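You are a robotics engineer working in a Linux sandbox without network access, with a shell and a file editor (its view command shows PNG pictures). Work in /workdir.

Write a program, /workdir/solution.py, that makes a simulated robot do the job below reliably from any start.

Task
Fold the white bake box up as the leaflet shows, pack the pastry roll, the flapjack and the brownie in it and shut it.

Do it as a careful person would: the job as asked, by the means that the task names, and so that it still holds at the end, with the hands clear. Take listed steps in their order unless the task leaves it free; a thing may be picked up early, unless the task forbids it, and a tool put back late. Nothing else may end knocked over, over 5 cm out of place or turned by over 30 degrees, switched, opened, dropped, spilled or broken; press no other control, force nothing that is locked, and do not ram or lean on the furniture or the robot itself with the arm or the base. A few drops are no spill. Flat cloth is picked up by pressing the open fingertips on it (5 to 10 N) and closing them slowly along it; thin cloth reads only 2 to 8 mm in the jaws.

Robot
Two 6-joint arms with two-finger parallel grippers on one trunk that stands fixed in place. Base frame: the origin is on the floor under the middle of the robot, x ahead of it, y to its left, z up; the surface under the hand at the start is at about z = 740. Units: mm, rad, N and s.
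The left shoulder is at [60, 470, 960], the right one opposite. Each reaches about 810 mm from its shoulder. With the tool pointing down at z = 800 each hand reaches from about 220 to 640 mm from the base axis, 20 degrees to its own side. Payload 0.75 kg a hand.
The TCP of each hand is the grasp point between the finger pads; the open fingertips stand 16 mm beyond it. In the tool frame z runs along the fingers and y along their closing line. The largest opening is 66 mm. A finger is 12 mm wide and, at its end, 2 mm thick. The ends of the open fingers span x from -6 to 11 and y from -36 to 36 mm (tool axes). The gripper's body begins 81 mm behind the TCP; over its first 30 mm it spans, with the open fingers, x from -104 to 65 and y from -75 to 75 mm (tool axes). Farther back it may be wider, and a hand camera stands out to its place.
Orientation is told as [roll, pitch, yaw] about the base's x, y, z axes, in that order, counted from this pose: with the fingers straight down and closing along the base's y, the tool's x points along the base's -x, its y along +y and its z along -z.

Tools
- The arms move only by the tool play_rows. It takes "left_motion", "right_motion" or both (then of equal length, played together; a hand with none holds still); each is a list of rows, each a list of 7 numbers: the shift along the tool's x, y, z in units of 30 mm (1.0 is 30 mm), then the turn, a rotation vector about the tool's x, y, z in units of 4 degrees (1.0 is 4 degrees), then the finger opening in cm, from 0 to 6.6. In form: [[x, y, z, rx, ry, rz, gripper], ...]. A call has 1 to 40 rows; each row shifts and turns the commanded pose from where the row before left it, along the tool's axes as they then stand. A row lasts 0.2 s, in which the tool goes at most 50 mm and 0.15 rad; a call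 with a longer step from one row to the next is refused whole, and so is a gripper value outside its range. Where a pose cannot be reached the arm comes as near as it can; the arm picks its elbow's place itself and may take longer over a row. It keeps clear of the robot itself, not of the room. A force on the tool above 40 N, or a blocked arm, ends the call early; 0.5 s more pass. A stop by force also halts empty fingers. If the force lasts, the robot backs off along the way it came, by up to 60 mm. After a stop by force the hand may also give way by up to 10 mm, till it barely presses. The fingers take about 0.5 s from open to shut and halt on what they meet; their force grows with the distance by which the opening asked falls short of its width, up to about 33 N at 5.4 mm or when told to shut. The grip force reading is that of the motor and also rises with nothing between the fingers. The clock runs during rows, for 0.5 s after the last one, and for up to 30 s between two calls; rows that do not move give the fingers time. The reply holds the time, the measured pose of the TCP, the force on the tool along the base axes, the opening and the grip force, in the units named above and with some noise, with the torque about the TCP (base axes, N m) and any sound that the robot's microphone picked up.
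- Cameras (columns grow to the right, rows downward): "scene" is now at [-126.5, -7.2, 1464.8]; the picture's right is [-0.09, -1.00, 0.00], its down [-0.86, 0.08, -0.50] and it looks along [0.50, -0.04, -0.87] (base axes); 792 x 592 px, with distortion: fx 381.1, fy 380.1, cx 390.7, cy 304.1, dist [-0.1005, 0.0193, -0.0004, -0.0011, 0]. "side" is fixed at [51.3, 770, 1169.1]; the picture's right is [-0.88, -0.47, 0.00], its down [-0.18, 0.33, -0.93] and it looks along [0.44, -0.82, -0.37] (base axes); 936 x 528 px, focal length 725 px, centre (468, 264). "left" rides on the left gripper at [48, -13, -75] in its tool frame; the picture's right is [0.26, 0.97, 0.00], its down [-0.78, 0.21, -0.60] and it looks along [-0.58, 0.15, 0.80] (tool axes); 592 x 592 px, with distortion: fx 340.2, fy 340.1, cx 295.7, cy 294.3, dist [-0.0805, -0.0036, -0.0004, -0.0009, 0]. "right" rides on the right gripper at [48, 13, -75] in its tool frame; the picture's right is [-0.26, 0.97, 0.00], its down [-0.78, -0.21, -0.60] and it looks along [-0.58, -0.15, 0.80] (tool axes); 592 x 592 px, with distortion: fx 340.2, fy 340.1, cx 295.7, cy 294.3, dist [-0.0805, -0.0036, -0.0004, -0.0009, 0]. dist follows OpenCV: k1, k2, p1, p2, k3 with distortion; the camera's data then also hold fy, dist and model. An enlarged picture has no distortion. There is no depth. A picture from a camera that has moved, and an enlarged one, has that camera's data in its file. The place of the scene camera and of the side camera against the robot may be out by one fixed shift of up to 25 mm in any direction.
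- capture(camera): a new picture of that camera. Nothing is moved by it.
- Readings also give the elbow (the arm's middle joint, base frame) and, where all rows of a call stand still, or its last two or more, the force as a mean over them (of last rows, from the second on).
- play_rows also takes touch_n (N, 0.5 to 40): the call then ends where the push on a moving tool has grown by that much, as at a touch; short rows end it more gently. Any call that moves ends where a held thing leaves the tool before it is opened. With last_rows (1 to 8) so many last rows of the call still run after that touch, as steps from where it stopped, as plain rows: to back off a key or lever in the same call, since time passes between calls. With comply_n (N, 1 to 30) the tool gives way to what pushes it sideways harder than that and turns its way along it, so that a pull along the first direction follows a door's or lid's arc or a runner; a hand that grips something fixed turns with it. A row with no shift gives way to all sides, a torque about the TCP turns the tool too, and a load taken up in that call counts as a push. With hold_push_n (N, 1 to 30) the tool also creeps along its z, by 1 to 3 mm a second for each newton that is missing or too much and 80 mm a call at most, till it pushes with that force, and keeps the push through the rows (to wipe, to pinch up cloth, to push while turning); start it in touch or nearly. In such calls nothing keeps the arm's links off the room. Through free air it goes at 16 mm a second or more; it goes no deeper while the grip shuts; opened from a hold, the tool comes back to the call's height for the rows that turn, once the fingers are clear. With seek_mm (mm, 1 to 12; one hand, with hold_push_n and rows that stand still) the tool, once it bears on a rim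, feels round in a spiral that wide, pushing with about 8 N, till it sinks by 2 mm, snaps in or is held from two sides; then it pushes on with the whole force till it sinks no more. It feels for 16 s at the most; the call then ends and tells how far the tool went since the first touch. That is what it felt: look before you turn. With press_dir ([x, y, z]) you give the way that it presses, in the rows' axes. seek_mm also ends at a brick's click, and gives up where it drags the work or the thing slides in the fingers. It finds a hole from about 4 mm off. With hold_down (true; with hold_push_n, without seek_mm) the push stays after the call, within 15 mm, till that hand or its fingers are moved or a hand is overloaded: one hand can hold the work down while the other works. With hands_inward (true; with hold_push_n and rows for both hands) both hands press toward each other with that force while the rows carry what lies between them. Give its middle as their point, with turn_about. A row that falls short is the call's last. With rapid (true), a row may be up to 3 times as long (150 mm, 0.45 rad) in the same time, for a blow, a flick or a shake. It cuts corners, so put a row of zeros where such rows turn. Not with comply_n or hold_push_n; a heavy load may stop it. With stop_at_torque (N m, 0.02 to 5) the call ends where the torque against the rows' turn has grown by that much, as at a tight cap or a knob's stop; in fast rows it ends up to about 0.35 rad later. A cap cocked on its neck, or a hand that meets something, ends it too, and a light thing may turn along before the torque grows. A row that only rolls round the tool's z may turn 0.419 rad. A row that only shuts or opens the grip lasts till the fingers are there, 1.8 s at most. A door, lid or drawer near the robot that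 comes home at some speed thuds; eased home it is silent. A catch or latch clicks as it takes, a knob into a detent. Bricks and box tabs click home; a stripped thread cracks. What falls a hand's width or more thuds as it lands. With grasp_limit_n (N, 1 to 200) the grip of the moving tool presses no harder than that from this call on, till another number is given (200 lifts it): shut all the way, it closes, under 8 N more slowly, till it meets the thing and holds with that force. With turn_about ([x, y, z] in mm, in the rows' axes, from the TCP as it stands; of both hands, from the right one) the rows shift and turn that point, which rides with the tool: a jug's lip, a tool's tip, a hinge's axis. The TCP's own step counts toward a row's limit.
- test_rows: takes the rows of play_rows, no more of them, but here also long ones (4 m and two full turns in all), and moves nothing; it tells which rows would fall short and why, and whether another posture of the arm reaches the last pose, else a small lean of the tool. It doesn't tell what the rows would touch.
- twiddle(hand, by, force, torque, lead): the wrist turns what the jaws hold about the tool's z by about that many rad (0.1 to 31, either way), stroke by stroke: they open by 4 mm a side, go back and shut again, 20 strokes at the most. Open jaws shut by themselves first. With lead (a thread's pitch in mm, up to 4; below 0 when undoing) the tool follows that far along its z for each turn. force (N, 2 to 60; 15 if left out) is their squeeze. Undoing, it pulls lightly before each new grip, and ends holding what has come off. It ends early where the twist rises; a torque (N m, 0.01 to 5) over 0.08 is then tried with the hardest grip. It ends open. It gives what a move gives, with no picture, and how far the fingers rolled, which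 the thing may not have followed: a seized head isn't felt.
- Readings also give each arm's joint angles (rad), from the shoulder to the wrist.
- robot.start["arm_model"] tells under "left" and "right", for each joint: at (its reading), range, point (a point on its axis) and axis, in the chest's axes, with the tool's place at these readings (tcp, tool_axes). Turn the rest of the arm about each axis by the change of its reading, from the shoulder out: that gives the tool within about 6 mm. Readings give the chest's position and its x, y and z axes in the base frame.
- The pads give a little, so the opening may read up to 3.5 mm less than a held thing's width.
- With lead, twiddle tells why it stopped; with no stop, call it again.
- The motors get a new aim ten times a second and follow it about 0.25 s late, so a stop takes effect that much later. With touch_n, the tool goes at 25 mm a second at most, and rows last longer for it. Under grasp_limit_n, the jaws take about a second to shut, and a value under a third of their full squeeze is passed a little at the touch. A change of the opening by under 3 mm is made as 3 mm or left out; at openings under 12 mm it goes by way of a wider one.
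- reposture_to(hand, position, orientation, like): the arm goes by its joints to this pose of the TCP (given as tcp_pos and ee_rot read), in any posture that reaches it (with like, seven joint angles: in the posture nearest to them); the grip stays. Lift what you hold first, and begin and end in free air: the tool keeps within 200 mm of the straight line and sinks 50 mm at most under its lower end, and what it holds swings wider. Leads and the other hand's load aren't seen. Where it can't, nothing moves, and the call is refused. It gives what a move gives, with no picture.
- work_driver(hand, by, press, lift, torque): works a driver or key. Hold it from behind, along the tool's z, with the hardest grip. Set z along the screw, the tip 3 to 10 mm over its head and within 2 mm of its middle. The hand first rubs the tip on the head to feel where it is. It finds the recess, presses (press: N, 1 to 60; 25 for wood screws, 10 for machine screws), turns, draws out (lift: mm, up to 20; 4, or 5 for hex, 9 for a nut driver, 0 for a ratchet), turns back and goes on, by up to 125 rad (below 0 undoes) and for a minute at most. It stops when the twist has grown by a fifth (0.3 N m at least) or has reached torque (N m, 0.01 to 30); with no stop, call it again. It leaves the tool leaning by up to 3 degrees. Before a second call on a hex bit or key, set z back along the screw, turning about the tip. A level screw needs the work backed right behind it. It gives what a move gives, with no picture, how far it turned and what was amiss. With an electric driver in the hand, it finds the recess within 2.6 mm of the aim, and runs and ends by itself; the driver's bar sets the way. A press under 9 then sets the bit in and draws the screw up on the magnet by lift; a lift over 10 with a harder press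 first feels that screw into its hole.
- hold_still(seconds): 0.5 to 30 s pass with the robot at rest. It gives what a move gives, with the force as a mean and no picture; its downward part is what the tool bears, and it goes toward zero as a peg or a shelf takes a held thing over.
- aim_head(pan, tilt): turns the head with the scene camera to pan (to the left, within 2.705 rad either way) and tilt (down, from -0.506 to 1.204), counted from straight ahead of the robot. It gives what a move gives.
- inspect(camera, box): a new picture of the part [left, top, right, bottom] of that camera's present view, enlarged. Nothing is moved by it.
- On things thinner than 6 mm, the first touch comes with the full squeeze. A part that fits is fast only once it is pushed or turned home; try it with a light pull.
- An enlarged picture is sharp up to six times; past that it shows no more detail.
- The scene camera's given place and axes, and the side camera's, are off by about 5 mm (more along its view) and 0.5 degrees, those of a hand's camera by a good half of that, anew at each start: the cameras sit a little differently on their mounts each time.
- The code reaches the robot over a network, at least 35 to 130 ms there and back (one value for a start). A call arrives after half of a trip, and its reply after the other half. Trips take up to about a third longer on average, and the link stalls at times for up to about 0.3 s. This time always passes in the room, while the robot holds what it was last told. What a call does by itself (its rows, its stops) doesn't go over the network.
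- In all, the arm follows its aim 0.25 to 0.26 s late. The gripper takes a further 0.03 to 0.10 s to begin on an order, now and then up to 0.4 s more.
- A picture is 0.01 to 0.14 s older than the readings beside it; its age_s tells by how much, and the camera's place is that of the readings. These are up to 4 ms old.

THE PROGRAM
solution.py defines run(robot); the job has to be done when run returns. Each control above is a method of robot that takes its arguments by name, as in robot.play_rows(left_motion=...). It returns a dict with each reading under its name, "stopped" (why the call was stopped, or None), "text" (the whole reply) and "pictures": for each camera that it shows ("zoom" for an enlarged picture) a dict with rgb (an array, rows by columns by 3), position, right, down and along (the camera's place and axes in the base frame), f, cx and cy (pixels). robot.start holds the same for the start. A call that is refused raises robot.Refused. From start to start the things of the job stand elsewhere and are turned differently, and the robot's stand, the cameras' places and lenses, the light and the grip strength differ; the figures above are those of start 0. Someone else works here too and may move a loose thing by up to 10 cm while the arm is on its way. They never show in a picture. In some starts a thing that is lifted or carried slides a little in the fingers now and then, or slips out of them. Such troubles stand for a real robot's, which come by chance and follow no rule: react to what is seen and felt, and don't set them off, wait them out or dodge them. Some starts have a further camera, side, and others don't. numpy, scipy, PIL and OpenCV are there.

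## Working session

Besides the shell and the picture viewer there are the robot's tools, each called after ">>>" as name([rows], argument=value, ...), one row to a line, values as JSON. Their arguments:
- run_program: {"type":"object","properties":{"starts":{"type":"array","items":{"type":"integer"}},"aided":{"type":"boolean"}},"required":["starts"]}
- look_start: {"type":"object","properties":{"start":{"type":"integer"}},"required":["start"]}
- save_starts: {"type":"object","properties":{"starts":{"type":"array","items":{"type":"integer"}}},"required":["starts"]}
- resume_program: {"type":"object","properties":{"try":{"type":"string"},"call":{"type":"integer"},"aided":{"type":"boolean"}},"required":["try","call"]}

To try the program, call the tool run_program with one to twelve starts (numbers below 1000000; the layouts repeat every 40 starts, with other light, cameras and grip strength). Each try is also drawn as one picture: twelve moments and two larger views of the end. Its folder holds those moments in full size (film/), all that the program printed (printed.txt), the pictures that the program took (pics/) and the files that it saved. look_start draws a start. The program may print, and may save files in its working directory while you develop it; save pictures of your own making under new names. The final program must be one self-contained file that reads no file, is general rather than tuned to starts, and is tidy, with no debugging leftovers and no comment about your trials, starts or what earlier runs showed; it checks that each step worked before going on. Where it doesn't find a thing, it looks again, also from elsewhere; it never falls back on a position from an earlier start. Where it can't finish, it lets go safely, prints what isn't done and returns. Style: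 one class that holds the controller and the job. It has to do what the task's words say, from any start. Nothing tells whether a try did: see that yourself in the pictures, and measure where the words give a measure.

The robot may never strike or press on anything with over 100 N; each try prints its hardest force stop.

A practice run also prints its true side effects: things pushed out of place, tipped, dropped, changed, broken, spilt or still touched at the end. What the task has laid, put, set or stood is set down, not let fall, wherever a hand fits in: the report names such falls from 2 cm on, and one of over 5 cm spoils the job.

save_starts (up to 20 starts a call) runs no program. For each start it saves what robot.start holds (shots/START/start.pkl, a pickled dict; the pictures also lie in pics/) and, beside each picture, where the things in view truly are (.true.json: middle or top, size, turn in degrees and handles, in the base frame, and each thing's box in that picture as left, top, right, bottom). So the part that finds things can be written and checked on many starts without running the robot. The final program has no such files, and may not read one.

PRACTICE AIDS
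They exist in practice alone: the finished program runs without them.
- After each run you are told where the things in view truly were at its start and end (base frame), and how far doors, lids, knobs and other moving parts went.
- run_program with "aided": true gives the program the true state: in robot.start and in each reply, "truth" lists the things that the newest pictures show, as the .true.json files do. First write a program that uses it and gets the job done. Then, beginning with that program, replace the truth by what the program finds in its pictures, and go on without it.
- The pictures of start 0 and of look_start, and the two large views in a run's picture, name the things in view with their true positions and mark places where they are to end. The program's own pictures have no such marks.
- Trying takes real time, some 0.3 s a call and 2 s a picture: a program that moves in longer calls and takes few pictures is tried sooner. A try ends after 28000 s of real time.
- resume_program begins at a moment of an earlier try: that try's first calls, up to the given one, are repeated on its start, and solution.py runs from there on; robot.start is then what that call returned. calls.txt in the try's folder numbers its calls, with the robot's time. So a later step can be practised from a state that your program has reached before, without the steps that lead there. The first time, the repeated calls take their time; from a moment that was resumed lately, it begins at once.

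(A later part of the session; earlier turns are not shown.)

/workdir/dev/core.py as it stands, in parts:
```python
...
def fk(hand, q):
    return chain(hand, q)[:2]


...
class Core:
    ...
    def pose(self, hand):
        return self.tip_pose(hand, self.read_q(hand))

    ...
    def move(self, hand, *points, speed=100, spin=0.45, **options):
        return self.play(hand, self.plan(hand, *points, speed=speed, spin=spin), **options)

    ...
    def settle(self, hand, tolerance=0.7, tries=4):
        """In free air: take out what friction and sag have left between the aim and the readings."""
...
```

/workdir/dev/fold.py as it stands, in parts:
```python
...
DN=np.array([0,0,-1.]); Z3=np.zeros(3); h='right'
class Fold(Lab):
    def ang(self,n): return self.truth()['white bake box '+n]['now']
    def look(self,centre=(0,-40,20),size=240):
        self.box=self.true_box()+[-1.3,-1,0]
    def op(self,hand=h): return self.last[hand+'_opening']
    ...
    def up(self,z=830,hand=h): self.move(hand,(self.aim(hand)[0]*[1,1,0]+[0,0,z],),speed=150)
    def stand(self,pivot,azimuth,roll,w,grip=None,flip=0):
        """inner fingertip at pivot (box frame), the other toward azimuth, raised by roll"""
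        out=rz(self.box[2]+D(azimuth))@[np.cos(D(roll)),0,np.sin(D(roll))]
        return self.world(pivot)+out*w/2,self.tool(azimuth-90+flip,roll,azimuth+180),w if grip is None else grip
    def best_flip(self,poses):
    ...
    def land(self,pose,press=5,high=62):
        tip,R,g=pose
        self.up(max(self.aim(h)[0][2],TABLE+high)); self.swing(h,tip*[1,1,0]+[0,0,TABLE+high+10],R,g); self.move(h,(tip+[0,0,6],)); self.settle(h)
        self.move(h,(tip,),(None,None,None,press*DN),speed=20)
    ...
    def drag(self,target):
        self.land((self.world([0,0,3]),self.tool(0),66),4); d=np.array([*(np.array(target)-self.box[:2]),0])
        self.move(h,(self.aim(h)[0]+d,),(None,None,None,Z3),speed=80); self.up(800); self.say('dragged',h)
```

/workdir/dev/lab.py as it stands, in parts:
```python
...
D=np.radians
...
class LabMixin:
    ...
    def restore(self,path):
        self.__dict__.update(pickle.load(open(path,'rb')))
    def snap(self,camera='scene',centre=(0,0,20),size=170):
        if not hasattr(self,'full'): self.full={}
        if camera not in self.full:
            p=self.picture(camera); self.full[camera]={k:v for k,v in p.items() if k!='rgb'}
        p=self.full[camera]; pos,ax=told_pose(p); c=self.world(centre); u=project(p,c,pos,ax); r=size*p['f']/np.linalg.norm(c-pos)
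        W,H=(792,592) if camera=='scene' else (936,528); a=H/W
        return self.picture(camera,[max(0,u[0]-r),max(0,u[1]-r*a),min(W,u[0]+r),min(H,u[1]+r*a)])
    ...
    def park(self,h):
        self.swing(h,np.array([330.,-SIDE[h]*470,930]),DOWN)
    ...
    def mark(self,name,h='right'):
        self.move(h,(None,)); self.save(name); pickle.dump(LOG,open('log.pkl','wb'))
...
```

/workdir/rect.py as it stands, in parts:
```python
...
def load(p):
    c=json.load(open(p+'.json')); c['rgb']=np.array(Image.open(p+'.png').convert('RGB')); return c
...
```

View /workdir/start0/pics/000_scene.png

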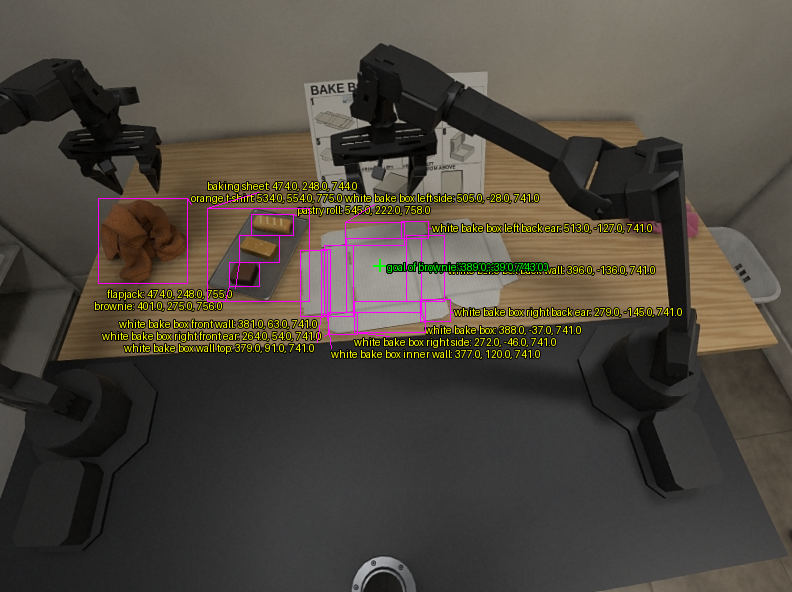

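View /workdir/v/leaf.png

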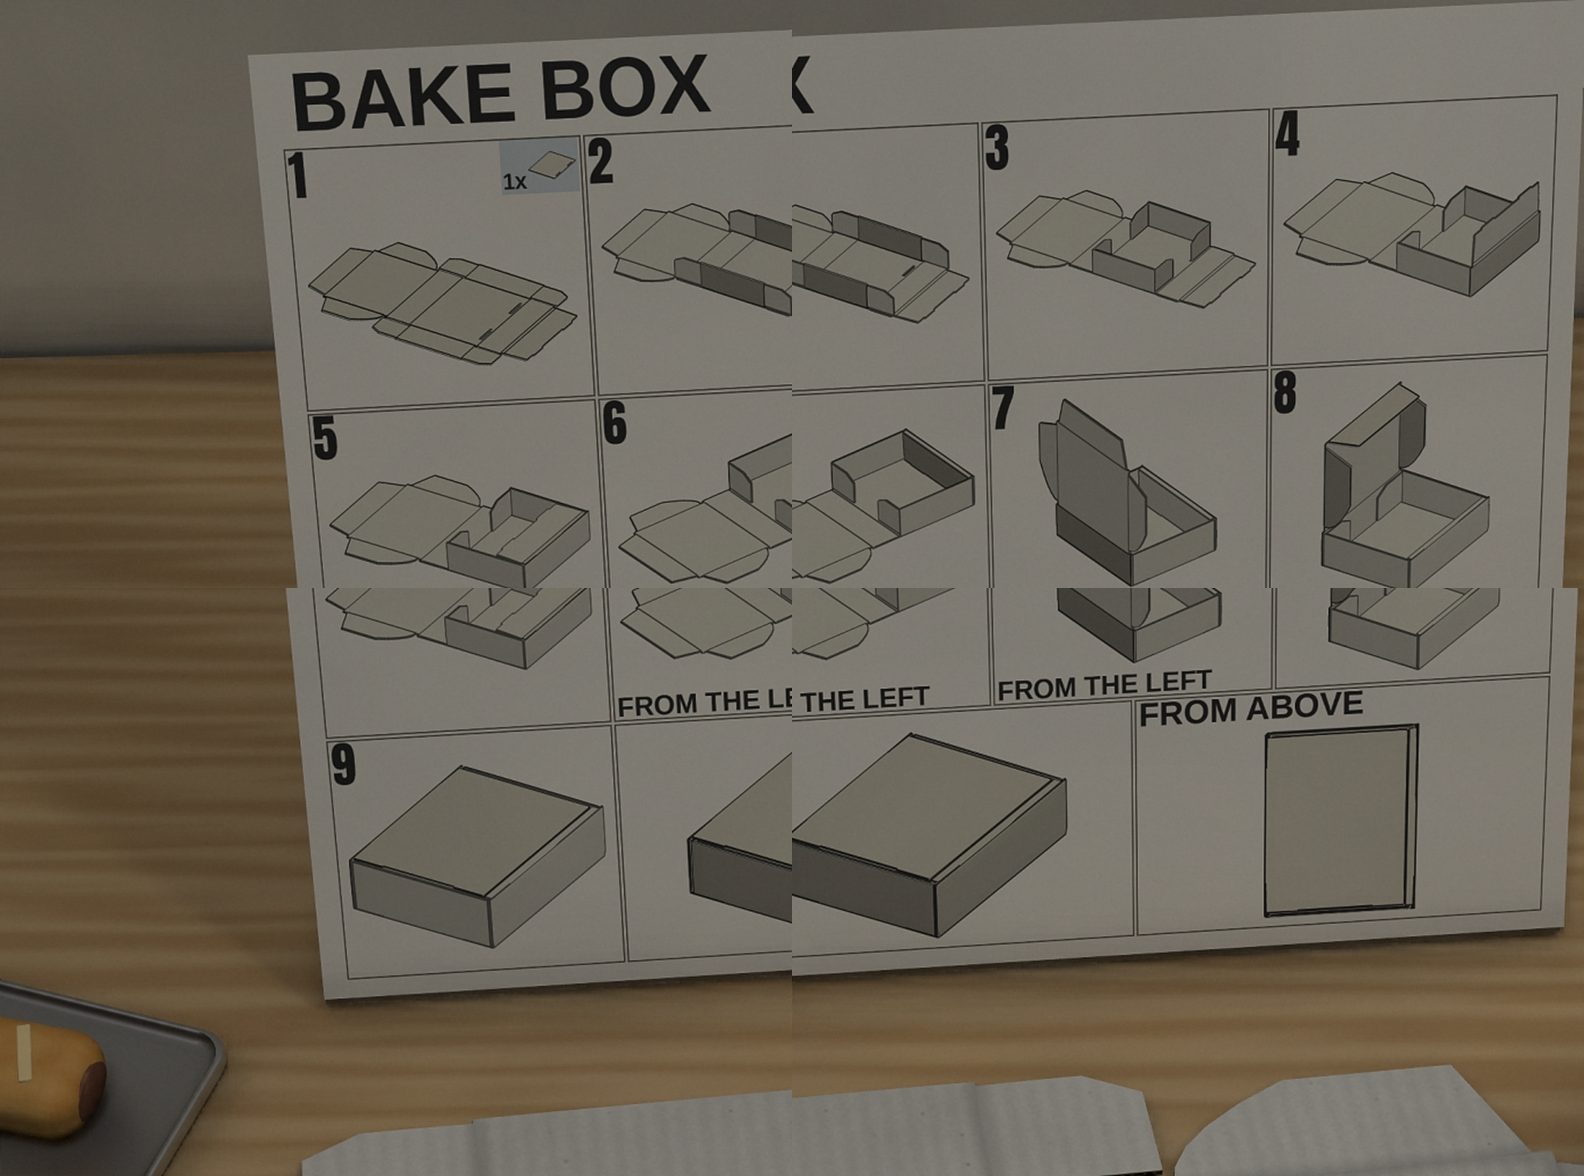

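```bash
cd /workdir; cat dev/lay.py dev/mont.py; ls shots/16 shots/16/pics; python3 -c "
import json
T=json.load(open('shots/16/pics/000_scene.true.json'))
for t in (T if isinstance(T,list) else T.get('things',T)): print(t)
" | cut -c1-420; cat runs/020_start16/printed.txt
```

```text
import json,glob,numpy as np,sys,pickle
sys.path.insert(0,'/workdir/dev')
from core import *
from PIL import Image
def truth(s):
    T={}
    for f in sorted(glob.glob(f'/workdir/shots/{s}/pics/*.true.json')):
        for t in json.load(open(f))['things']: T.setdefault(t['name'],t)
    return T
def boxpose(T):
    b=T['white bake box']; c=np.array(b['centre'][:2])
    ref={'right side':(-91.5,0),'left side':(91.5,0),'front wall':(0,74),'back wall':(0,-74)}
    A=[(0,0)];B=[c]
    for k,v in ref.items():
        if 'white bake box '+k in T: A.append(v);B.append(T['white bake box '+k]['pivot'][:2])
    A=np.array(A,float);B=np.array(B,float); a=A-A.mean(0); bb=B-B.mean(0)
    yaw=np.arctan2((a[:,0]*bb[:,1]-a[:,1]*bb[:,0]).sum(),(a*bb).sum())
    return np.array([*(B.mean(0)-rz(yaw)[:2,:2]@A.mean(0)),yaw])
if __name__=='__main__':
  tiles=[]
  for s in range(40):
    T=truth(s); st=pickle.load(open(f'/workdir/shots/{s}/start.pkl','rb')); p=st['pictures']['scene']
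    k=5.; X,Y=np.meshgrid(np.arange(950,100,-k),np.arange(600,-900,-k),indexing='ij')
    uv=project(p,np.stack([X,Y,X*0+740],-1),*told_pose(p)); im=sample(p['rgb'],uv); im=(255*np.clip(im/np.percentile(im,99.5),0,1)**0.7).astype(np.uint8)
    px=lambda x,y:(int((600-y)/k),int((950-x)/k))
    for h in HANDS: cv2.circle(im,px(*SHOULDER[h][:2]),int(700/k),(255,0,0),1)
    cv2.putText(im,str(s),(3,14),0,.5,(255,255,0),2); tiles.append(im)
  Image.fromarray(np.vstack([np.hstack(tiles[i:i+5]) for i in range(0,40,5)])).save('/workdir/v/a.png')
import sys,glob,numpy as np,cv2
from PIL import Image
# mont.py run [first] [cols] [width] : montage of the program's pictures
run=sorted(glob.glob(f'/workdir/runs/{sys.argv[1]}*'))[-1]
sel=sys.argv[2] if len(sys.argv)>2 else ':'
cols=int(sys.argv[3]) if len(sys.argv)>3 else 3; w=int(sys.argv[4]) if len(sys.argv)>4 else 460
fs=[f for f in sorted(glob.glob(run+'/pics/*.png'),key=lambda f:int(f.split('/')[-1].split('_')[0])) if '/000_' not in f]
fs=eval(f'fs[{sel}]') if ':' in sel else [fs[int(i)] for i in sel.split(',')]
h=int(w*0.66); ims=[]
for f in fs:
    im=np.array(Image.open(f).convert('RGB')); im=(255*np.clip(im/np.percentile(im,99.5),0,1)**0.8).astype(np.uint8)
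    k=min(w/im.shape[1],h/im.shape[0]); im=cv2.resize(im,None,fx=k,fy=k,interpolation=cv2.INTER_AREA)
    o=np.zeros((h,w,3),np.uint8); o[:im.shape[0],:im.shape[1]]=im[:h,:w]; cv2.putText(o,f.split('/')[-1][:-4],(3,14),0,.45,(255,0,0),1); ims.append(o)
while len(ims)%cols: ims.append(ims[0]*0)
Image.fromarray(np.vstack([np.hstack(ims[i:i+cols]) for i in range(0,len(ims),cols)])).save('/workdir/v/a.png'); print(len(fs))
shots/16:
pics
start.pkl

shots/16/pics:
000_left.json
000_left.png
000_left.true.json
000_right.json
000_right.png
000_right.true.json
000_scene.json
000_scene.png
000_scene.true.json
000_side.json
000_side.png
000_side.true.json
{'name': 'white bake box', 'centre': [400.0, -53.0, 741.0], 'size': [183.0, 148.0, 3.0], 'yaw': -178.0, 'tilt': 0, 'foot_top_z': [740.0, 743.0], 'box': [456, 316, 541, 409]}
{'name': 'pastry roll', 'centre': [580.0, 286.0, 758.0], 'size': [100.0, 40.0, 28.0], 'yaw': -76.0, 'tilt': 0, 'foot_top_z': [744.0, 772.0], 'box': [346, 249, 390, 267]}
{'name': 'white bake box inside', 'top': [400.0, -55.0, 743.0], 'size': [156.0, 111.0], 'yaw': -178.0}
{'name': 'flapjack', 'centre': [506.0, 273.0, 755.0], 'size': [85.0, 38.0, 22.0], 'yaw': -85.0, 'tilt': 0, 'foot_top_z': [744.0, 766.0], 'box': [342, 270, 383, 294]}
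{'name': 'brownie', 'centre': [429.0, 260.0, 756.0], 'size': [52.0, 48.0, 24.0], 'yaw': -72.0, 'tilt': 0, 'foot_top_z': [744.0, 768.0], 'box': [343, 297, 369, 320]}
{'name': 'white bake box right side', 'centre': [283.0, -56.0, 741.0], 'moves': 'turns', 'axis': [-0.03, 1.0, 0.0], 'pivot': [308.0, -56.0, 741.0], 'now': 0.0, 'shut_open': [90.0, 0.0], 'box': [452, 389, 534, 434]}
{'name': 'white bake box back wall', 'centre': [403.0, -153.0, 741.0], 'moves': 'turns', 'axis': [-1.0, -0.03, 0.0], 'pivot': [402.0, -127.0, 741.0], 'now': -0.0, 'shut_open': [90.0, 0.0], 'box': [535, 331, 566, 414]}
{'name': 'white bake box right back ear', 'centre': [286.0, -156.0, 741.0], 'handles': [[291.0, -178.0, 741.0]], 'moves': 'turns', 'axis': [-1.0, -0.03, 0.0], 'pivot': [284.0, -127.0, 741.0], 'now': 0.0, 'shut_open': [90.0, 0.0], 'box': [531, 408, 566, 437]}
{'name': 'white bake box front wall', 'centre': [397.0, 47.0, 741.0], 'moves': 'turns', 'axis': [1.0, 0.03, 0.0], 'pivot': [398.0, 21.0, 741.0], 'now': -0.0, 'shut_open': [90.0, 0.0], 'box': [429, 311, 471, 390]}
{'name': 'white bake box right front ear', 'centre': [280.0, 43.0, 741.0], 'handles': [[284.0, 66.0, 741.0]], 'moves': 'turns', 'axis': [1.0, 0.03, 0.0], 'pivot': [280.0, 14.0, 741.0], 'now': -0.0, 'shut_open': [90.0, 0.0], 'box': [422, 384, 458, 413]}
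{'name': 'white bake box wall top', 'centre': [396.0, 75.0, 741.0], 'moves': 'turns', 'axis': [1.0, 0.03, 0.0], 'pivot': [396.0, 72.0, 741.0], 'now': -0.0, 'shut_open': [90.0, 0.0], 'box': [426, 312, 447, 382]}
{'name': 'white bake box left side', 'centre': [517.0, -50.0, 741.0], 'moves': 'turns', 'axis': [0.03, -1.0, 0.0], 'pivot': [491.0, -51.0, 741.0], 'now': 0.0, 'shut_open': [90.0, 0.0], 'box': [472, 299, 541, 331]}
{'name': 'white bake box inner wall', 'centre': [396.0, 104.0, 741.0], 'handles': [[395.0, 121.0, 741.0]], 'moves': 'turns', 'axis': [1.0, 0.03, 0.0], 'pivot': [396.0, 79.0, 741.0], 'now': -0.0, 'shut_open': [90.0, 0.0], 'box': [402, 308, 444, 381]}
{'name': 'baking sheet', 'centre': [506.0, 273.0, 744.0], 'size': [160.0, 250.0, 8.0], 'yaw': -80.0, 'tilt': 0, 'foot_top_z': [740.0, 748.0], 'box': [316, 245, 404, 333]}
{'name': 'white bake box left back ear', 'centre': [520.0, -149.0, 741.0], 'handles': [[510.0, -171.0, 741.0]], 'moves': 'turns', 'axis': [-1.0, -0.03, 0.0], 'pivot': [520.0, -121.0, 741.0], 'now': 0.0, 'shut_open': [90.0, 0.0], 'box': [540, 313, 568, 335]}
{'name': 'white bake box lid', 'centre': [405.0, -247.0, 741.0], 'moves': 'turns', 'axis': [-1.0, -0.03, 0.0], 'pivot': [403.0, -178.0, 741.0], 'now': 0.0, 'shut_open': [90.0, 0.0], 'box': [562, 337, 640, 431]}
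inner wall: pinch 0/63.4/8/(1.3,-1.8) push 0/63.2/7/(1.0,-1.8) lift -0/57.0/0/(-4.9,-1.9)
   rest 0/65.8/0/(-3.5,-1.7) pinch 59.6 16:20/57.0/5/(-5.3,-1.8) 33:1/51.7/0/(-5.1,-1.5) 50:2/43.2/0/(-4.1,-3.3) rest 2/6
lid flap: pinch 0/52.5/7/(-1.6,-0.8) push 0/52.4/8/(-1.7,-0.7) lift 32/50.2/6/(-2.3,-0.8)
   rest 14/58.6/1/(0.3,-1.0) pinch 44.1 16:34/41.2/7/(-3.3,-1.2) 33:52/38.8/7/(-2.2,-0.0) 50:68/38.0/5/(-1.1,0.7) rest 38/
right lid wing: pinch 0/51.0/5/(-0.7,-0.9) push 1/50.9/4/(-1.0,-0.7) lift 1/43.8/0/(-9.1,-1.6)
   rest 1/58.6/1/(-0.1,-0.6) pinch 47.0 16:1/37.6/0/(-9.5,-1.3) 33:1/30.2/0/(-9.3,-1.5) 50:1/25.1/0/(-7.7,-1.0) rest 1/6
Traceback (most recent call last):
  File "solution.py", line 21, in run
    for r in (16,33,50): w=j.op(); j.move(h,S(r,w-2,w-6),spin=0.35); s+=f" {r}:{A()}"
                                   ~~~~~~^^^^^^^^^^^^^^^^^^^^^^^^^^
  File "/workdir/dev/core.py", line 293, in move
    return self.play(hand, self.plan(hand, *points, speed=speed, spin=spin), **options)
                           ~~~~~~~~~^^^^^^^^^^^^^^^^^^^^^^^^^^^^^^^^^^^^^^^
  File "/workdir/dev/core.py", line 287, in plan
    raise RuntimeError(f'the {hand} hand cannot reach {np.round(new[0])}')
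RuntimeError: the right hand cannot reach [ 519. -381.  757.]
```

```bash
cd /workdir; ls runs/01[5-9]*/ runs/020*; python3 -c "
import pickle,sys,numpy as np
sys.path.insert(0,'dev')
from core import *
np.set_printoptions(precision=1,suppress=True,linewidth=200)
L=pickle.load(open('runs/018_start16/log.pkl','rb'))
for l in L[:75]:
    p,R=fk(l['h'],l['q']); g,_=fk(l['h'],l['goal'])
    print(l['call'],l['n'],'load',l['load'],'F',np.array(l['F']),'e',p-g,'sl',l['slide'],'dq',(l['sent']-l['q'])*1000)
"; cat runs/018_start16/printed.txt; head -c 1500 runs/018_start16/calls.txt
```

```text
runs/015_start16/:
calls.txt
film
film.png
pics
printed.txt
solution.py

runs/016_start16/:
calls.txt
film
film.png
one.pkl
pics
printed.txt
solution.py

runs/017_start16/:
calls.txt
film
film.png
pics
printed.txt
solution.py

runs/018_start16/:
calls.txt
film
film.png
log.pkl
pics
printed.txt
solution.py
x.pkl

runs/019_start16/:
calls.txt
film
film.png
pics
printed.txt
solution.py

runs/020_start16:
calls.txt
film
film.png
pics
printed.txt
solution.py
119 2 load [0. 0. 0.] F [12.4  1.  -0.3] e [-0.5 -0.9  1.2] sl [-1. -1.  1.  1.  1. -1.] dq [  1.7 -26.2   1.2   0.2  -2.1   0.4]
121 1 load [0. 0. 0.] F [10.9  0.8 -0.7] e [-0.7 -1.   1.2] sl [-1. -1.  1.  1.  1. -1.] dq [  1.9 -25.7   0.7   0.2  -2.1   0.6]
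124 81 load [0. 0. 0.] F [-16.1 -23.    0.4] e [ 4.4 -2.1 -1.1] sl [ 1.  1. -1. -1.  1.  1.] dq [  6.6 -12.9  -3.1  -0.8  -1.3   5. ]
125 4 load [0. 0. 0.] F [4.  4.6 3.9] e [ 2.2 -4.   1.4] sl [ 1.  1.  1. -1. -1.  1.] dq [ 4.7 -0.3 -7.2  2.3 -1.4  4.3]
126 2 load [0. 0. 0.] F [-12.  -17.4   4.1] e [-1.4 -3.2 -3.8] sl [ 1.  1. -1.  1. -1.  1.] dq [  5.6  -2.9 -20.2   2.7  -2.3   2.7]
127 2 load [0. 0. 0.] F [-1.8 -2.5 -6.3] e [0.1 0.3 1. ] sl [ 1. -1. -1.  1. -1.  1.] dq [  4.1 -46.  -27.6   2.5   6.1   3.1]
128 2 load [0. 0. 0.] F [-12.2 -15.1   4.6] e [0.8 1.7 1.1] sl [ 1.  1. -1.  1.  1.  1.] dq [  4.1   0.3 -29.9   1.1  10.9   1.2]
129 2 load [0. 0. 0.] F [-14.6 -18.5   2.2] e [-0.   1.1 -0.2] sl [ 1.  1. -1.  1.  1.  1.] dq [  3.9  -2.7 -24.6   0.   10.2   2.3]
130 5 load [ 0.  0. -9.] F [ -8.4 -12.1  20.1] e [ 0.   0.9 -1.8] sl [ 1.   1.  -0.9  1.  -1.   1. ] dq [  3.8  23.5   9.9   1.1 -12.8   1.3]
131 2 load [ 0.  0. -9.] F [-3.6 -4.9 19.9] e [ 0.3  0.5 -2.2] sl [ 1.   1.  -0.9  1.  -1.   1. ] dq [  3.6  20.2  15.    4.  -17.7   0.8]
132 4 load [ 0.  0. -9.] F [7.  9.8 4.7] e [-1.  -0.9 -1.7] sl [-1. -1.  1.  1. -1. -1.] dq [-2.9 -8.6 15.1  0.6 -1.3 -4.5]
134 3 load [ 0.  0. -9.] F [-12.5 -17.4  19.9] e [-0.2 -0.9 -1.9] sl [ 1.  1. -1. -1.  1.  1.] dq [  5.2  29.2   1.9   2.7  -7.1 -12.1]
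135 2 load [ 0.  0. -9.] F [-14.1 -18.1  23.2] e [-0.8 -1.5 -1.8] sl [ 1.  1. -1. -1.  1.  1.] dq [ 5.7 33.6 -6.4 -0.5 -1.4 -5.3]
136 3 load [ 0.  0. -9.] F [-13.9 -18.3  20.5] e [-0.8 -1.4 -2.2] sl [ 1.  1. -1. -1.  1.  1.] dq [ 5.6 32.3 -9.8  0.7  0.8 -6.2]
137 2 load [ 0.  0. -9.] F [-1.9 -1.6 21.3] e [-0.6 -0.1 -1.7] sl [ 1.  1. -1. -1.  1.  1.] dq [ 3.9 27.3  2.   2.  -6.2 -2.6]
138 4 load [ 0.  0. -9.] F [11.7 15.   7.7] e [-1.1 -2.  -1.8] sl [-1. -1.  1.  1. -1. -1.] dq [-2.2 -7.2  8.8 -0.7  1.7  0.6]
139 4 load [ 0.  0. -9.] F [7.8 7.9 4.1] e [-0.9 -2.7 -2.1] sl [-1. -1.  1.  1. -1. -1.] dq [ 0.2 -4.8  7.8 -1.   0.6 -9.1]
140 4 load [ 0.  0. -9.] F [ 3.2  1.1 20.6] e [-1.  -1.9 -2. ] sl [-1.  1.  1.  1.  1. -1.] dq [ 0.3 37.9 10.  -1.7 -4.1  2.6]
142 6 load [ 0.  0. -9.] F [-12.4 -14.7  21.9] e [ 0.1 -1.  -1.9] sl [ 1.  1. -1. -1.  1.  1.] dq [  7.8  34.2  -7.1  -6.3   5.2 -12.7]
143 2 load [ 0.  0. -9.] F [-2.2  1.1 20.6] e [-0.9  7.2  2.7] sl [ 1.  1. -1. -1.  1.  1.] dq [ -3.5  35.4   5.1 -10.2  11.4 -10.1]
144 4 load [0. 0. 0.] F [-15.5 -20.6   2.7] e [ 1.3  0.3 -0.1] sl [ 1.  1. -1. -1.  1.  1.] dq [  6.3  -2.9 -23.7   2.4   9.6  -2.7]
145 3 load [0. 0. 0.] F [-1.6 -2.4 -6.8] e [ 1.6  1.7 -2.7] sl [ 1. -1. -1. -1.  1.  1.] dq [  5.7 -60.4 -11.    1.    6.2   1.6]
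147 79 load [0. 0. 0.] F [12.8  1.   2. ] e [0.3 0.1 3.1] sl [-1. -1.  1. -1. -1. -1.] dq [ -2.1 -20.7   0.2   1.4  -4.1 -11. ]
149 1 load [0. 0. 0.] F [13.3  1.4  1.5] e [0.2 0.  3.3] sl [-1. -1.  1. -1. -1. -1.] dq [ -1.7 -19.4  -0.5   1.4  -3.7 -10.1]
150 18 load [0. 0. 0.] F [-10.7  -1.2   2.5] e [ 0.3 -0.4  1.5] sl [ 1.  1. -1.  1. -1. -1.] dq [  1.5   8.  -18.6  13.8  -8.6 -18.4]
151 4 load [0. 0. 0.] F [4.5 0.1 4.7] e [-0.6  0.  -0. ] sl [ 1.  1.  1.  1. -1. -1.] dq [  4.    4.    5.5   5.7 -10.4  -9.2]
152 2 load [0. 0. 0.] F [13.2 -0.6 -8.1] e [-0.3  0.4 -1.2] sl [ 1. -1.  1.  1. -1. -1.] dq [  2.7 -36.7   5.3   7.8  -6.6  -9.9]
153 2 load [0. 0. 0.] F [14.   1.3 -7.4] e [ 0.8 -1.5  0.6] sl [-1. -1.  1.  1. -1. -1.] dq [ -0.1 -34.1   3.5   9.1  -3.1 -13.5]
154 2 load [0. 0. 0.] F [-12.8  -0.3   3.7] e [ 2.5 -0.8  0.7] sl [ 1.  1. -1.  1.  1. -1.] dq [  5.5   2.4 -18.    4.5   9.3  -8.6]
155 2 load [0. 0. 0.] F [13.4 -0.3 -7.7] e [-2.4 -0.   0.8] sl [ 1. -1.  1.  1.  1. -1.] dq [  6.4 -32.6   4.8   5.2  -5.5  -8.7]
156 5 load [ 0.  0. -9.] F [ 4.9 -2.5 19.7] e [-3.2  1.1 -1.3] sl [ 1.  1.  1.  1. -1. -1.] dq [  2.8  27.1   3.1   2.1   1.  -12.7]
157 2 load [ 0.  0. -9.] F [ 2.9  2.8 24.2] e [-3.   3.1 -1.3] sl [ 1.  1.  1.  1. -1. -1.] dq [ -0.7  27.5   1.8  -4.9   4.7 -10.8]
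158 4 load [ 0.  0. -9.] F [-11.4  -0.4  18.9] e [-2.8  2.5 -1.3] sl [ 1.  1. -1. -1.  1.  1.] dq [ -1.4  24.7 -15.2   2.2   7.   -7.6]
160 3 load [ 0.  0. -9.] F [11.7  4.7  3.8] e [-2.9  1.1 -1. ] sl [-1. -1.  1.  1. -1. -1.] dq [ -4.9  -9.2   3.7   9.8  -0.6 -10.6]
161 2 load [ 0.  0. -9.] F [13.7  6.1  3. ] e [-2.4  2.5 -0.6] sl [-1.  -1.   1.   0.5 -1.  -1. ] dq [ -8.   -6.7   1.2   9.4   5.3 -21.4]
162 3 load [ 0.  0. -9.] F [ 2.8  2.8 22.8] e [-2.8  1.4 -1.1] sl [-1.  1.  1.  1. -1. -1.] dq [ -5.5  27.2   4.2   8.2   1.1 -12.9]
163 2 load [ 0.  0. -9.] F [-0.7  4.2 25.5] e [-2.7  3.9 -1.5] sl [-1.  1.  1.  1. -1. -1.] dq [ -6.7  25.7   4.4 -10.    1.9  -4.7]
164 4 load [ 0.  0. -9.] F [-12.3   0.4  19.9] e [-2.7  1.6 -1.3] sl [ 1.  1. -1. -1.  1.  1.] dq [  1.7  22.8 -10.3  -2.6   2.   -6.7]
165 4 load [ 0.  0. -9.] F [-10.3  -1.7  17.1] e [-2.3  0.8 -1.7] sl [ 1.  1. -1. -1.  1.  1.] dq [ 3.9 19.2 -9.5 -0.8 -1.4 -0.1]
166 4 load [ 0.  0. -9.] F [-10.4  -5.1  19.1] e [-2.  -1.3 -1.3] sl [ 1.  1. -1. -1.  1.  1.] dq [ 8.3 16.3 -9.8  3.2 -8.9  6.2]
168 6 load [ 0.  0. -9.] F [13.   3.3  1.4] e [-2.4 -1.1 -0.8] sl [-1. -1.  1.  1. -1. -1.] dq [ -0.9 -11.6   5.5  15.   -7.8 -10.1]
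169 2 load [ 0.  0. -9.] F [ 0.1 -5.2 12.3] e [ 0.9 -5.6  4.8] sl [-1. -1.  1.  1. -1. -1.] dq [ 11.6   3.9   5.4  21.7 -10.6  -0.9]
170 4 load [0. 0. 0.] F [10.6  1.2 -3.9] e [-1.7 -1.5  1.4] sl [-1.  -0.6  1.   1.  -1.  -1. ] dq [  1.7 -19.5  -2.   12.5  -5.8 -16.9]
171 3 load [0. 0. 0.] F [-2.7  0.1 -8.8] e [-0.5 -1.5  0.5] sl [-1. -1. -1.  1.  1. -1.] dq [  3.7 -30.8 -20.8   6.5   8.4 -11.2]
172 18 load [0. 0. 0.] F [13.4 -1.  -0.4] e [-2.1 -0.   0.9] sl [-1. -1.  1.  1.  1.  1.] dq [  1.3 -23.   -0.3   3.8  -1.2  -7.5]
174 1 load [0. 0. 0.] F [14.3 -0.7  1.2] e [-3.6  0.2  1.4] sl [-1. -1.  1.  1.  1.  1.] dq [  0.8 -16.4  -5.    3.8  -1.5  -8. ]
175 26 load [0. 0. 0.] F [ 2.2 -0.6  5.3] e [-0.1 -0.7  0.4] sl [ 1.  1.  1. -1. -1. -1.] dq [  9.4   6.6   6.    0.7 -11.4  -8. ]
176 4 load [0. 0. 0.] F [4.2 0.4 5.9] e [-2.2  0.5 -0.1] sl [ 1.  1.  1. -1. -1.  1.] dq [  1.2   6.4   5.1   1.8 -10.7  -6.6]
177 2 load [0. 0. 0.] F [2.3 0.1 5.9] e [-1.2 -0.8 -1.7] sl [-1.  1.  1. -1. -1.  1.] dq [ -1.7   0.3   3.6  13.4  -6.4 -17.5]
178 2 load [0. 0. 0.] F [ -4.   -0.8 -10.8] e [ 0.6 -1.   1.1] sl [-1. -1. -1.  1.  1. -1.] dq [  0.9 -26.9  -8.6  11.1  -5.5 -15.8]
179 2 load [0. 0. 0.] F [11.   3.4 -7.7] e [ 1.3 -0.7  1.4] sl [ 1. -1.  1.  1. -1. -1.] dq [  4.  -24.1   7.   15.9 -13.6 -18.6]
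180 2 load [0. 0. 0.] F [5.  2.1 4.9] e [-1.  -0.   0.3] sl [ 1.  1.  1.  1. -1. -1.] dq [  5.9   4.8  -0.2   5.4  -5.7 -10.9]
181 5 load [ 0.  0. -9.] F [ 2.5  0.2 19.7] e [-1.8 -0.1 -0.9] sl [ 1.   1.   1.  -0.2 -1.   0.3] dq [  3.3  18.7   3.3  10.5   2.7 -17.3]
182 2 load [ 0.  0. -9.] F [ 2.5 -1.3 16. ] e [-0.1  0.1 -1. ] sl [ 1.   1.   1.  -0.2 -1.   0.3] dq [  4.6  18.2   3.8  12.2   9.9 -16.7]
183 4 load [ 0.  0. -9.] F [-10.8  -3.8  18.4] e [-0.7  0.3 -0.4] sl [-1.  1. -1.  1.  1. -1.] dq [  2.7  22.7 -18.2   7.4   6.1 -16.5]
185 3 load [ 0.  0. -9.] F [8.6 1.6 6.7] e [-2.2  0.3 -0.6] sl [ 1. -1.  1. -1. -1.  1.] dq [  6.5  -9.9   8.3   0.2 -17.8  -1.8]
186 2 load [ 0.  0. -9.] F [10.2  1.   2.5] e [ 0.8  0.5 -0.7] sl [ 1.  -1.   1.   0.2 -1.   1. ] dq [ 5.  -7.5  7.   8.2 -1.8 -8.7]
187 3 load [ 0.  0. -9.] F [12.7  3.5 -1.9] e [-0.2 -0.1 -0.9] sl [ 1. -1.  1. -1. -1.  1.] dq [ 9.3 -8.5  9.3 -4.1 -1.3  8.3]
188 2 load [ 0.  0. -9.] F [10.9  2.2  1.4] e [-0.8 -0.4 -0.6] sl [ 1. -1.  1. -1. -1.  1.] dq [ 7.7 -5.6  5.7  1.9  1.1 -2.5]
189 4 load [ 0.  0. -9.] F [-11.6  -4.1  17. ] e [-2.7 -0.7 -0.6] sl [-1.  1. -1.  1.  1. -1.] dq [  2.6  20.8 -18.    9.7   2.8 -13. ]
190 4 load [ 0.  0. -9.] F [-14.7  -5.4  21.3] e [-3.2 -0.6  0.1] sl [-1.  1. -1.  1.  1. -1.] dq [  3.9  19.9 -20.6   8.7  -7.8 -12. ]
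191 4 load [ 0.  0. -9.] F [-14.8  -4.1  21.8] e [-2.6 -0.3  0.6] sl [-1.  1. -1.  1.  1. -1.] dq [  4.3  21.8 -25.2   7.9  -8.  -12.3]
193 6 load [ 0.  0. -9.] F [ 1.2 -1.  14.3] e [-5.4 -0.5  0.3] sl [ 1. -1.  1. -1. -1.  1.] dq [  6.7  -2.6  -7.7   1.2 -14.9  -1.2]
195 2 load [0. 0. 0.] F [-0.3 -0.3  4.1] e [0. 0. 0.] sl [0. 0. 0. 0. 0. 0.] dq [ 1.4 -0.1 -0.2  1.2  0.2  0.3]
196 5 load [0. 0. 0.] F [11.   2.9 -8. ] e [-0.1  0.7 -0.5] sl [ 1. -1.  1. -1. -1.  1.] dq [  9.3 -26.3   8.1 -11.1 -12.1  18. ]
197 3 load [0. 0. 0.] F [-1.4 -0.4 -9.3] e [ 0.   3.5 -1. ] sl [ 1. -1. -1. -1.  1.  1.] dq [ -3.7 -25.2 -12.1   2.8   5.8  -4.8]
198 26 load [0. 0. 0.] F [ 0.7  1.7 -9.5] e [ 2.1  3.5 -1.7] sl [-1. -1. -1. -1.  1.  1.] dq [ -3.5 -30.9 -12.6   0.5   1.9   5.8]
200 1 load [0. 0. 0.] F [ 0.3  0.6 -8.4] e [ 2.1  3.5 -1.2] sl [-1. -1. -1. -1.  1.  1.] dq [ -3.3 -29.3 -12.3   0.4   1.    4.5]
201 38 load [0. 0. 0.] F [-15.   -3.3   2.2] e [1.3 4.1 1.9] sl [ 1.  1. -1.  1. -1. -1.] dq [  2.   -2.4 -15.2   0.4  -5.6  -3.3]
202 4 load [0. 0. 0.] F [ 3.5 -0.2  4.9] e [2.9 4.6 2.7] sl [ 1.  1.  1.  1. -1. -1.] dq [ 0.3 -3.8  6.7  2.1 -7.5 -4.1]
203 2 load [0. 0. 0.] F [3.5 0.9 3.4] e [ 0.4  3.5 -1. ] sl [-1.  1.  1. -1.  1.  1.] dq [-2.8 -5.7  6.4  3.5  3.6 -5. ]
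204 2 load [0. 0. 0.] F [15.3  3.4 -7.3] e [-3.1 -1.6 -1.9] sl [-1. -1.  1. -1.  1.  1.] dq [  0.7 -38.    0.7  -0.2   0.1  -1.4]
205 2 load [0. 0. 0.] F [-3.9 -0.8 -4.8] e [ 0.8 -1.5 -0.5] sl [ 1. -1. -1. -1. -1.  1.] dq [  4.1 -39.8 -11.9  -1.1  -6.5   3. ]
206 2 load [0. 0. 0.] F [-2.2 -1.  -5.2] e [ 2.2 -0.6  0.5] sl [ 1. -1. -1. -1. -1.  1.] dq [  5.  -41.2  -8.3   3.4  -6.2  -0.5]
207 5 load [ 0.  0. -9.] F [-0.2 -0.5 19.4] e [ 2.5 -0.3 -0.9] sl [ 1.   1.  -1.  -1.  -1.   0.9] dq [ 3.9 20.7  5.6  5.  -4.1 -4.2]
inner wall: w0 66 pinch 63.2/8 lift 0/56.3/0 held 0/56.1 rest 0 pinch 62.5 16:0/56.4 33:0/49.7 50:1/45.1 rest 1
lid flap: w0 58.3 pinch 53.7/8 lift 0/47.5/0 held 0/47.5 rest 0 pinch 51.9 16:1/46.6 33:1/39.0 50:1/33.9 rest 1
STOPPED stopped in row 1 (right hand): the force on the tool passed its limit at 40 N (the reading
right lid wing: w0 58.7 pinch 50.0/8 lift 32/48.1/9 held 32/47.4 rest 15 pinch 47.1 16:36/43.7 33:55/41.9 50:74/39.8 rest 40
left lid wing: w0 58.7 pinch 55.5/8 lift 11/47.9/0 held 11/47.9 rest 11 pinch 52.9 16:13/48.6 33:13/41.1 50:13/36.0 rest 13
right side: w0 66 pinch 61.4/8 lift 9/54.5/0 held 9/54.2 rest 9 pinch 57.8 16:30/55.5 33:49/53.5 50:68/50.4 rest 33
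left side: w0 66 pinch 63.5/8 lift 20/57.4/0 held 9/56.2 rest 9 pinch 59.4 16:28/54.8 33:42/48.5 50:59/47.5 rest 29
saved x at call 276
1 0.8 s reposture_to
2 1.7 s reposture_to
3 10.3 s play_rows
4 11.4 s play_rows
5 20.1 s play_rows
6 26.5 s play_rows
7 28.0 s aim_head
8 28.1 s capture
9 28.2 s inspect
10 36.9 s play_rows
11 45.6 s play_rows
12 49.0 s play_rows
13 50.0 s play_rows
14 51.0 s play_rows
15 52.1 s play_rows
16 53.1 s play_rows
17 53.2 s capture
18 62.0 s play_rows
19 63.1 s play_rows
20 64.2 s play_rows
21 65.2 s play_rows
22 66.2 s play_rows
23 67.3 s play_rows
24 67.4 s capture
25 74.3 s play_rows
26 75.3 s play_rows
27 76.3 s play_rows
28 77.4 s play_rows
29 78.4 s play_rows
30 78.5 s capture
31 84.0 s play_rows
32 85.0 s play_rows
33 86.0 s play_rows
34 87.1 s play_rows
35 88.1 s play_rows
36 88.2 s capture
37 96.5 s play_rows
38 97.5 s play_rows
39 98.6 s play_rows
40 98.7 s capture
41 105.6 s play_rows
42 106.6 s play_rows
43 107.6 s play_rows
44 108.7 s play_rows
45 109.7 s play_rows
46 109.8 s capture
47 117.7 s play_rows
48 118.7 s play_rows
49 119.8 s play_rows
50 120.8 s play_rows
51 121.8 s play_rows
52 122.0 s capture
53 130.7 s play_rows
54 136.0 s play_rows
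55 144.6 s play_rows
56 148.8 s play_rows
57 149.9 s play_rows
58 150.9 s play_rows
59 151.9 s play_rows
60 152.9 s play_rows
61 153.1 s capture
62 159.8 s play_rows
63 160.8 s play_rows
64 161.8 s play_rows
65 162.8 s play_rows
66 163.9 s play_rows
67 164.0 s capture
68 168.5 s play_rows
69 169.5 s play_rows
70 170.6 s play_rows
71 171.6 s play_rows
72 172.6 s play_rows
73 172.7 s capture
74 180.8 s play_rows
75 181.9 s play_
```

```bash
cd /workdir; cat > solution.py <<'E'
import sys; sys.path.insert(0,'/workdir/dev')
from fold import *
def run(robot):
    j=Fold(robot); j.restore('/workdir/runs/014_start16/drag.pkl')
    V=[(0.05,4.5,7,0,0),(0.05,4.5,7,0,-0.8),(0.05,4.5,7,0,0.8),(0.05,8,8,0,0),(0.05,3,7,0,0),(0.05,4.5,7,1.5,0),(0.15,4.5,7,0,0)]
    print('spin F N H dr',V)
    for name,origin,az,L in (('inner wall',(0,125.2),90,54.8),('lid flap',(0,-263.2),-90,42.3),('right lid wing',(-86.8,-210),180,42.7),('left lid wing',(86.8,-210),0,42.7),('right side',(-91.5,0),180,50.5),('left side',(91.5,0),0,50.5)):
        j.park(h); j.snap('scene',(*origin,0),130); s=name+':'
        for k,(spin,F,N,H,dr) in enumerate(V):
            j.look()
            w0=min(66,L+16); u=rz(D(az))@EX; P=np.array([*origin,3.])+u*(L+4-w0); U=rz(j.box[2])@u
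            f=j.best_flip(lambda f:[j.stand(P,az,r,w,flip=f) for r,w in((0,66),(25,50),(35,40))])
            S=lambda r,w,g=None:j.stand(P,az,r,w,g,f)
            def A(): 
                e=j.pose(h)[0]-j.aim(h)[0]
                return f"{j.ang(name)+(j.ang('wall top') if az==90 else 0):.0f}/{j.op()-w0:.0f}/{j.last['right_finger_force']:.0f}/{e@U:.0f}"
            r0=-np.degrees(2.3/w0)+dr
            if k==0: j.land(S(r0,w0),N)
            else:
                tip,R,g=S(r0,w0); j.move(h,(tip+[0,0,6],R,g)); j.settle(h); j.move(h,(tip,),(None,None,None,N*DN),speed=20)
            j.move(h,(None,None,w0-11),(None,),(None,),grasp_limit_n=F); w=j.op(); P=P+u*(w0-w)/2; s+=f"  [{A()}"
            j.move(h,(None,None,w-6,N*DN-H*U),S(7,w,w-6),spin=spin); s+=f" > {A()}]"; w=j.op()
            j.move(h,(*S(r0,w,w-4),N*DN),spin=0.2); j.move(h,(None,None,w0),(None,None,None,Z3),(j.aim(h)[0]+[0,0,10],),grasp_limit_n=200)
        j.up(810); print(s)
    j.mark('x')
E
```

```text
(no output)
```

>>> resume_program(try="014_start16", call=118, aided=true)

```text
start 16: the program ran to its end; ended at 1304 s after 454 calls; force stops 0; side effects: none; picture: runs/021_start16/film.png
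truly, at the start (base frame, mm): white bake box middle [400.0, -53.0, 741.0], turned -178.0 degrees; pastry roll middle [580.0, 286.0, 758.0], turned -76.0 degrees; white bake box inside top [400.0, -55.0, 743.0], turned -178.0 degrees; flapjack middle [506.0, 273.0, 755.0], turned -85.0 degrees; brownie middle [429.0, 260.0, 756.0], turned -72.0 degrees; white bake box right side middle [283.0, -56.0, 741.0], turned to 0.0 degrees (shut 90.0, open 0.0); white bake box back wall middle [403.0, -153.0, 741.0], turned to -0.0 degrees (shut 90.0, open 0.0); white bake box right back ear middle [286.0, -156.0, 741.0], turned to 0.0 degrees (shut 90.0, open 0.0); white bake box front wall middle [397.0, 47.0, 741.0], turned to -0.0 degrees (shut 90.0, open 0.0); white bake box right front ear middle [280.0, 43.0, 741.0], turned to -0.0 degrees (shut 90.0, open 0.0); white bake box wall top middle [396.0, 75.0, 741.0], turned to -0.0 degrees (shut 90.0, open 0.0); white bake box left side middle [517.0, -50.0, 741.0], turned to 0.0 degrees (shut 90.0, open 0.0); white bake box inner wall middle [396.0, 104.0, 741.0], turned to -0.0 degrees (shut 90.0, open 0.0); baking sheet middle [506.0, 273.0, 744.0], turned -80.0 degrees; white bake box left back ear middle [520.0, -149.0, 741.0], turned to 0.0 degrees (shut 90.0, open 0.0); white bake box lid middle [405.0, -247.0, 741.0], turned to 0.0 degrees (shut 90.0, open 0.0)
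truly, at the end (base frame, mm): white bake box middle [389.0, -228.0, 742.0], turned 178.0 degrees; pastry roll middle [580.0, 286.0, 758.0], turned -76.0 degrees; white bake box inside top [389.0, -230.0, 743.0], turned 178.0 degrees; flapjack middle [506.0, 273.0, 755.0], turned -85.0 degrees; brownie middle [429.0, 260.0, 756.0], turned -72.0 degrees; white bake box left side middle [506.0, -233.0, 742.0], turned to -0.0 degrees (shut 90.0, open 0.0); white bake box left front ear middle [510.0, -133.0, 742.0], turned to 0.2 degrees (shut 90.0, open 0.0); white bake box left back ear middle [502.0, -332.0, 742.0], turned to 0.7 degrees (shut 90.0, open 0.0); white bake box front wall middle [393.0, -129.0, 742.0], turned to -0.0 degrees (shut 90.0, open 0.0); white bake box back wall middle [385.0, -328.0, 742.0], turned to -0.0 degrees (shut 90.0, open 0.0); box leaflet middle [671.0, -123.0, 873.0], turned -91.0 degrees; white bake box wall top middle [394.0, -100.0, 742.0], turned to 0.3 degrees (shut 90.0, open 0.0); white bake box inner wall middle [395.0, -71.0, 742.0], turned to -0.3 degrees (shut 90.0, open 0.0); white bake box left lid wing middle [488.0, -430.0, 742.0], turned to 0.1 degrees (shut 90.0, open 0.0); white bake box lid middle [381.0, -423.0, 742.0], turned to 0.0 degrees (shut 90.0, open 0.0); white bake box right side middle [272.0, -224.0, 742.0], turned to 0.1 degrees (shut 90.0, open 0.0)
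truly, parts that move: white bake box right side turns from 90 (shut) to 0 (open) degrees: 0 at the start, -0.1 to 0.2 on the way, 0.1 at the end; white bake box back wall turns from 90 (shut) to 0 (open) degrees: -0 at the start, -0.1 to 0.1 on the way, -0 at the end; white bake box right back ear turns from 90 (shut) to 0 (open) degrees: 0 at the start, 0 to 0.2 on the way, 0.1 at the end; white bake box front wall turns from 90 (shut) to 0 (open) degrees: -0 at the start, -0.1 to 0.2 on the way, -0 at the end; white bake box right front ear turns from 90 (shut) to 0 (open) degrees: -0 at the start, -0 to 0.2 on the way, 0.1 at the end; white bake box wall top turns from 90 (shut) to 0 (open) degrees: -0 at the start, -0 to 6.3 on the way, 0.3 at the end; white bake box left side turns from 90 (shut) to 0 (open) degrees: 0 at the start, -0.1 to 1.3 on the way, -0 at the end; white bake box inner wall turns from 90 (shut) to 0 (open) degrees: -0 at the start, -0.7 to 5.7 on the way, -0.3 at the end
spin F N H dr [(0.05, 4.5, 7, 0, 0), (0.05, 4.5, 7, 0, -0.8), (0.05, 4.5, 7, 0, 0.8), (0.05, 8, 8, 0, 0), (0.05, 3, 7, 0, 0), (0.05, 4.5, 7, 1.5, 0), (0.15, 4.5, 7, 0, 0)]
inner wall:  [0/-1/6/-2 > 11/-2/4/-1]  [1/-2/4/0 > 12/-5/5/-2]  [0/-4/3/1 > 3/-11/1/-5]  [1/-4/8/0 > 11/-5/7/-1]  [0/-0/4/-3 > 11/-1/3/-3]  [1/-6/6/2 > 10/-7/3/-7]  [0/-0/6/-2 > 12/-1/5/-4]
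lid flap:  [0/-7/7/-2 > 1/-13/0/-1]  [0/-3/4/1 > 11/-9/3/0]  [0/-6/6/-2 > 10/-7/5/-2]  [0/-5/8/-3 > 10/-8/1/-2]  [0/-7/4/-2 > 0/-14/1/-3]  [0/-6/6/-1 > 12/-6/4/-2]  [0/-6/6/-3 > 0/-11/0/-1]
right lid wing:  [0/-11/2/3 > 11/-12/4/4]  [0/-7/4/1 > 11/-9/6/1]  [0/-6/6/-4 > 11/-6/5/-2]  [0/-10/3/1 > 11/-11/6/1]  [0/-5/2/-3 > 1/-11/0/-1]  [0/-9/6/-2 > 0/-16/0/-3]  [-0/-10/0/-1 > -0/-18/0/-1]
left lid wing:  [-0/-10/2/2 > -0/-16/0/-2]  [0/-4/6/1 > 1/-10/0/-3]  [0/-0/6/-2 > 1/-5/0/-4]  [-0/-10/2/1 > 0/-15/0/-2]  [-0/-9/2/1 > 0/-14/0/-3]  [0/-1/6/0 > 12/-1/5/-3]  [0/-0/6/-2 > 12/-1/5/-4]
right side:  [0/-10/0/2 > 0/-17/0/-1]  [0/-10/0/2 > 0/-17/0/-3]  [0/-10/0/-13 > 0/-17/0/3]  [0/-9/0/2 > 0/-15/0/3]  [0/-10/0/-18 > 0/-16/0/7]  [-0/-11/1/-12 > 0/-18/0/6]  [0/-10/0/1 > 0/-17/0/7]
left side:  [0/-8/3/-5 > 1/-15/0/-4]  [0/-2/3/1 > 1/-8/0/-5]  [0/-0/6/-3 > 1/-7/0/-5]  [0/-1/8/-3 > 0/-8/0/-7]  [0/-6/3/2 > 1/-14/0/-7]  [0/-0/6/-2 > 0/-6/0/-9]  [0/-5/6/1 > 0/-12/0/-5]
saved x at call 572
```

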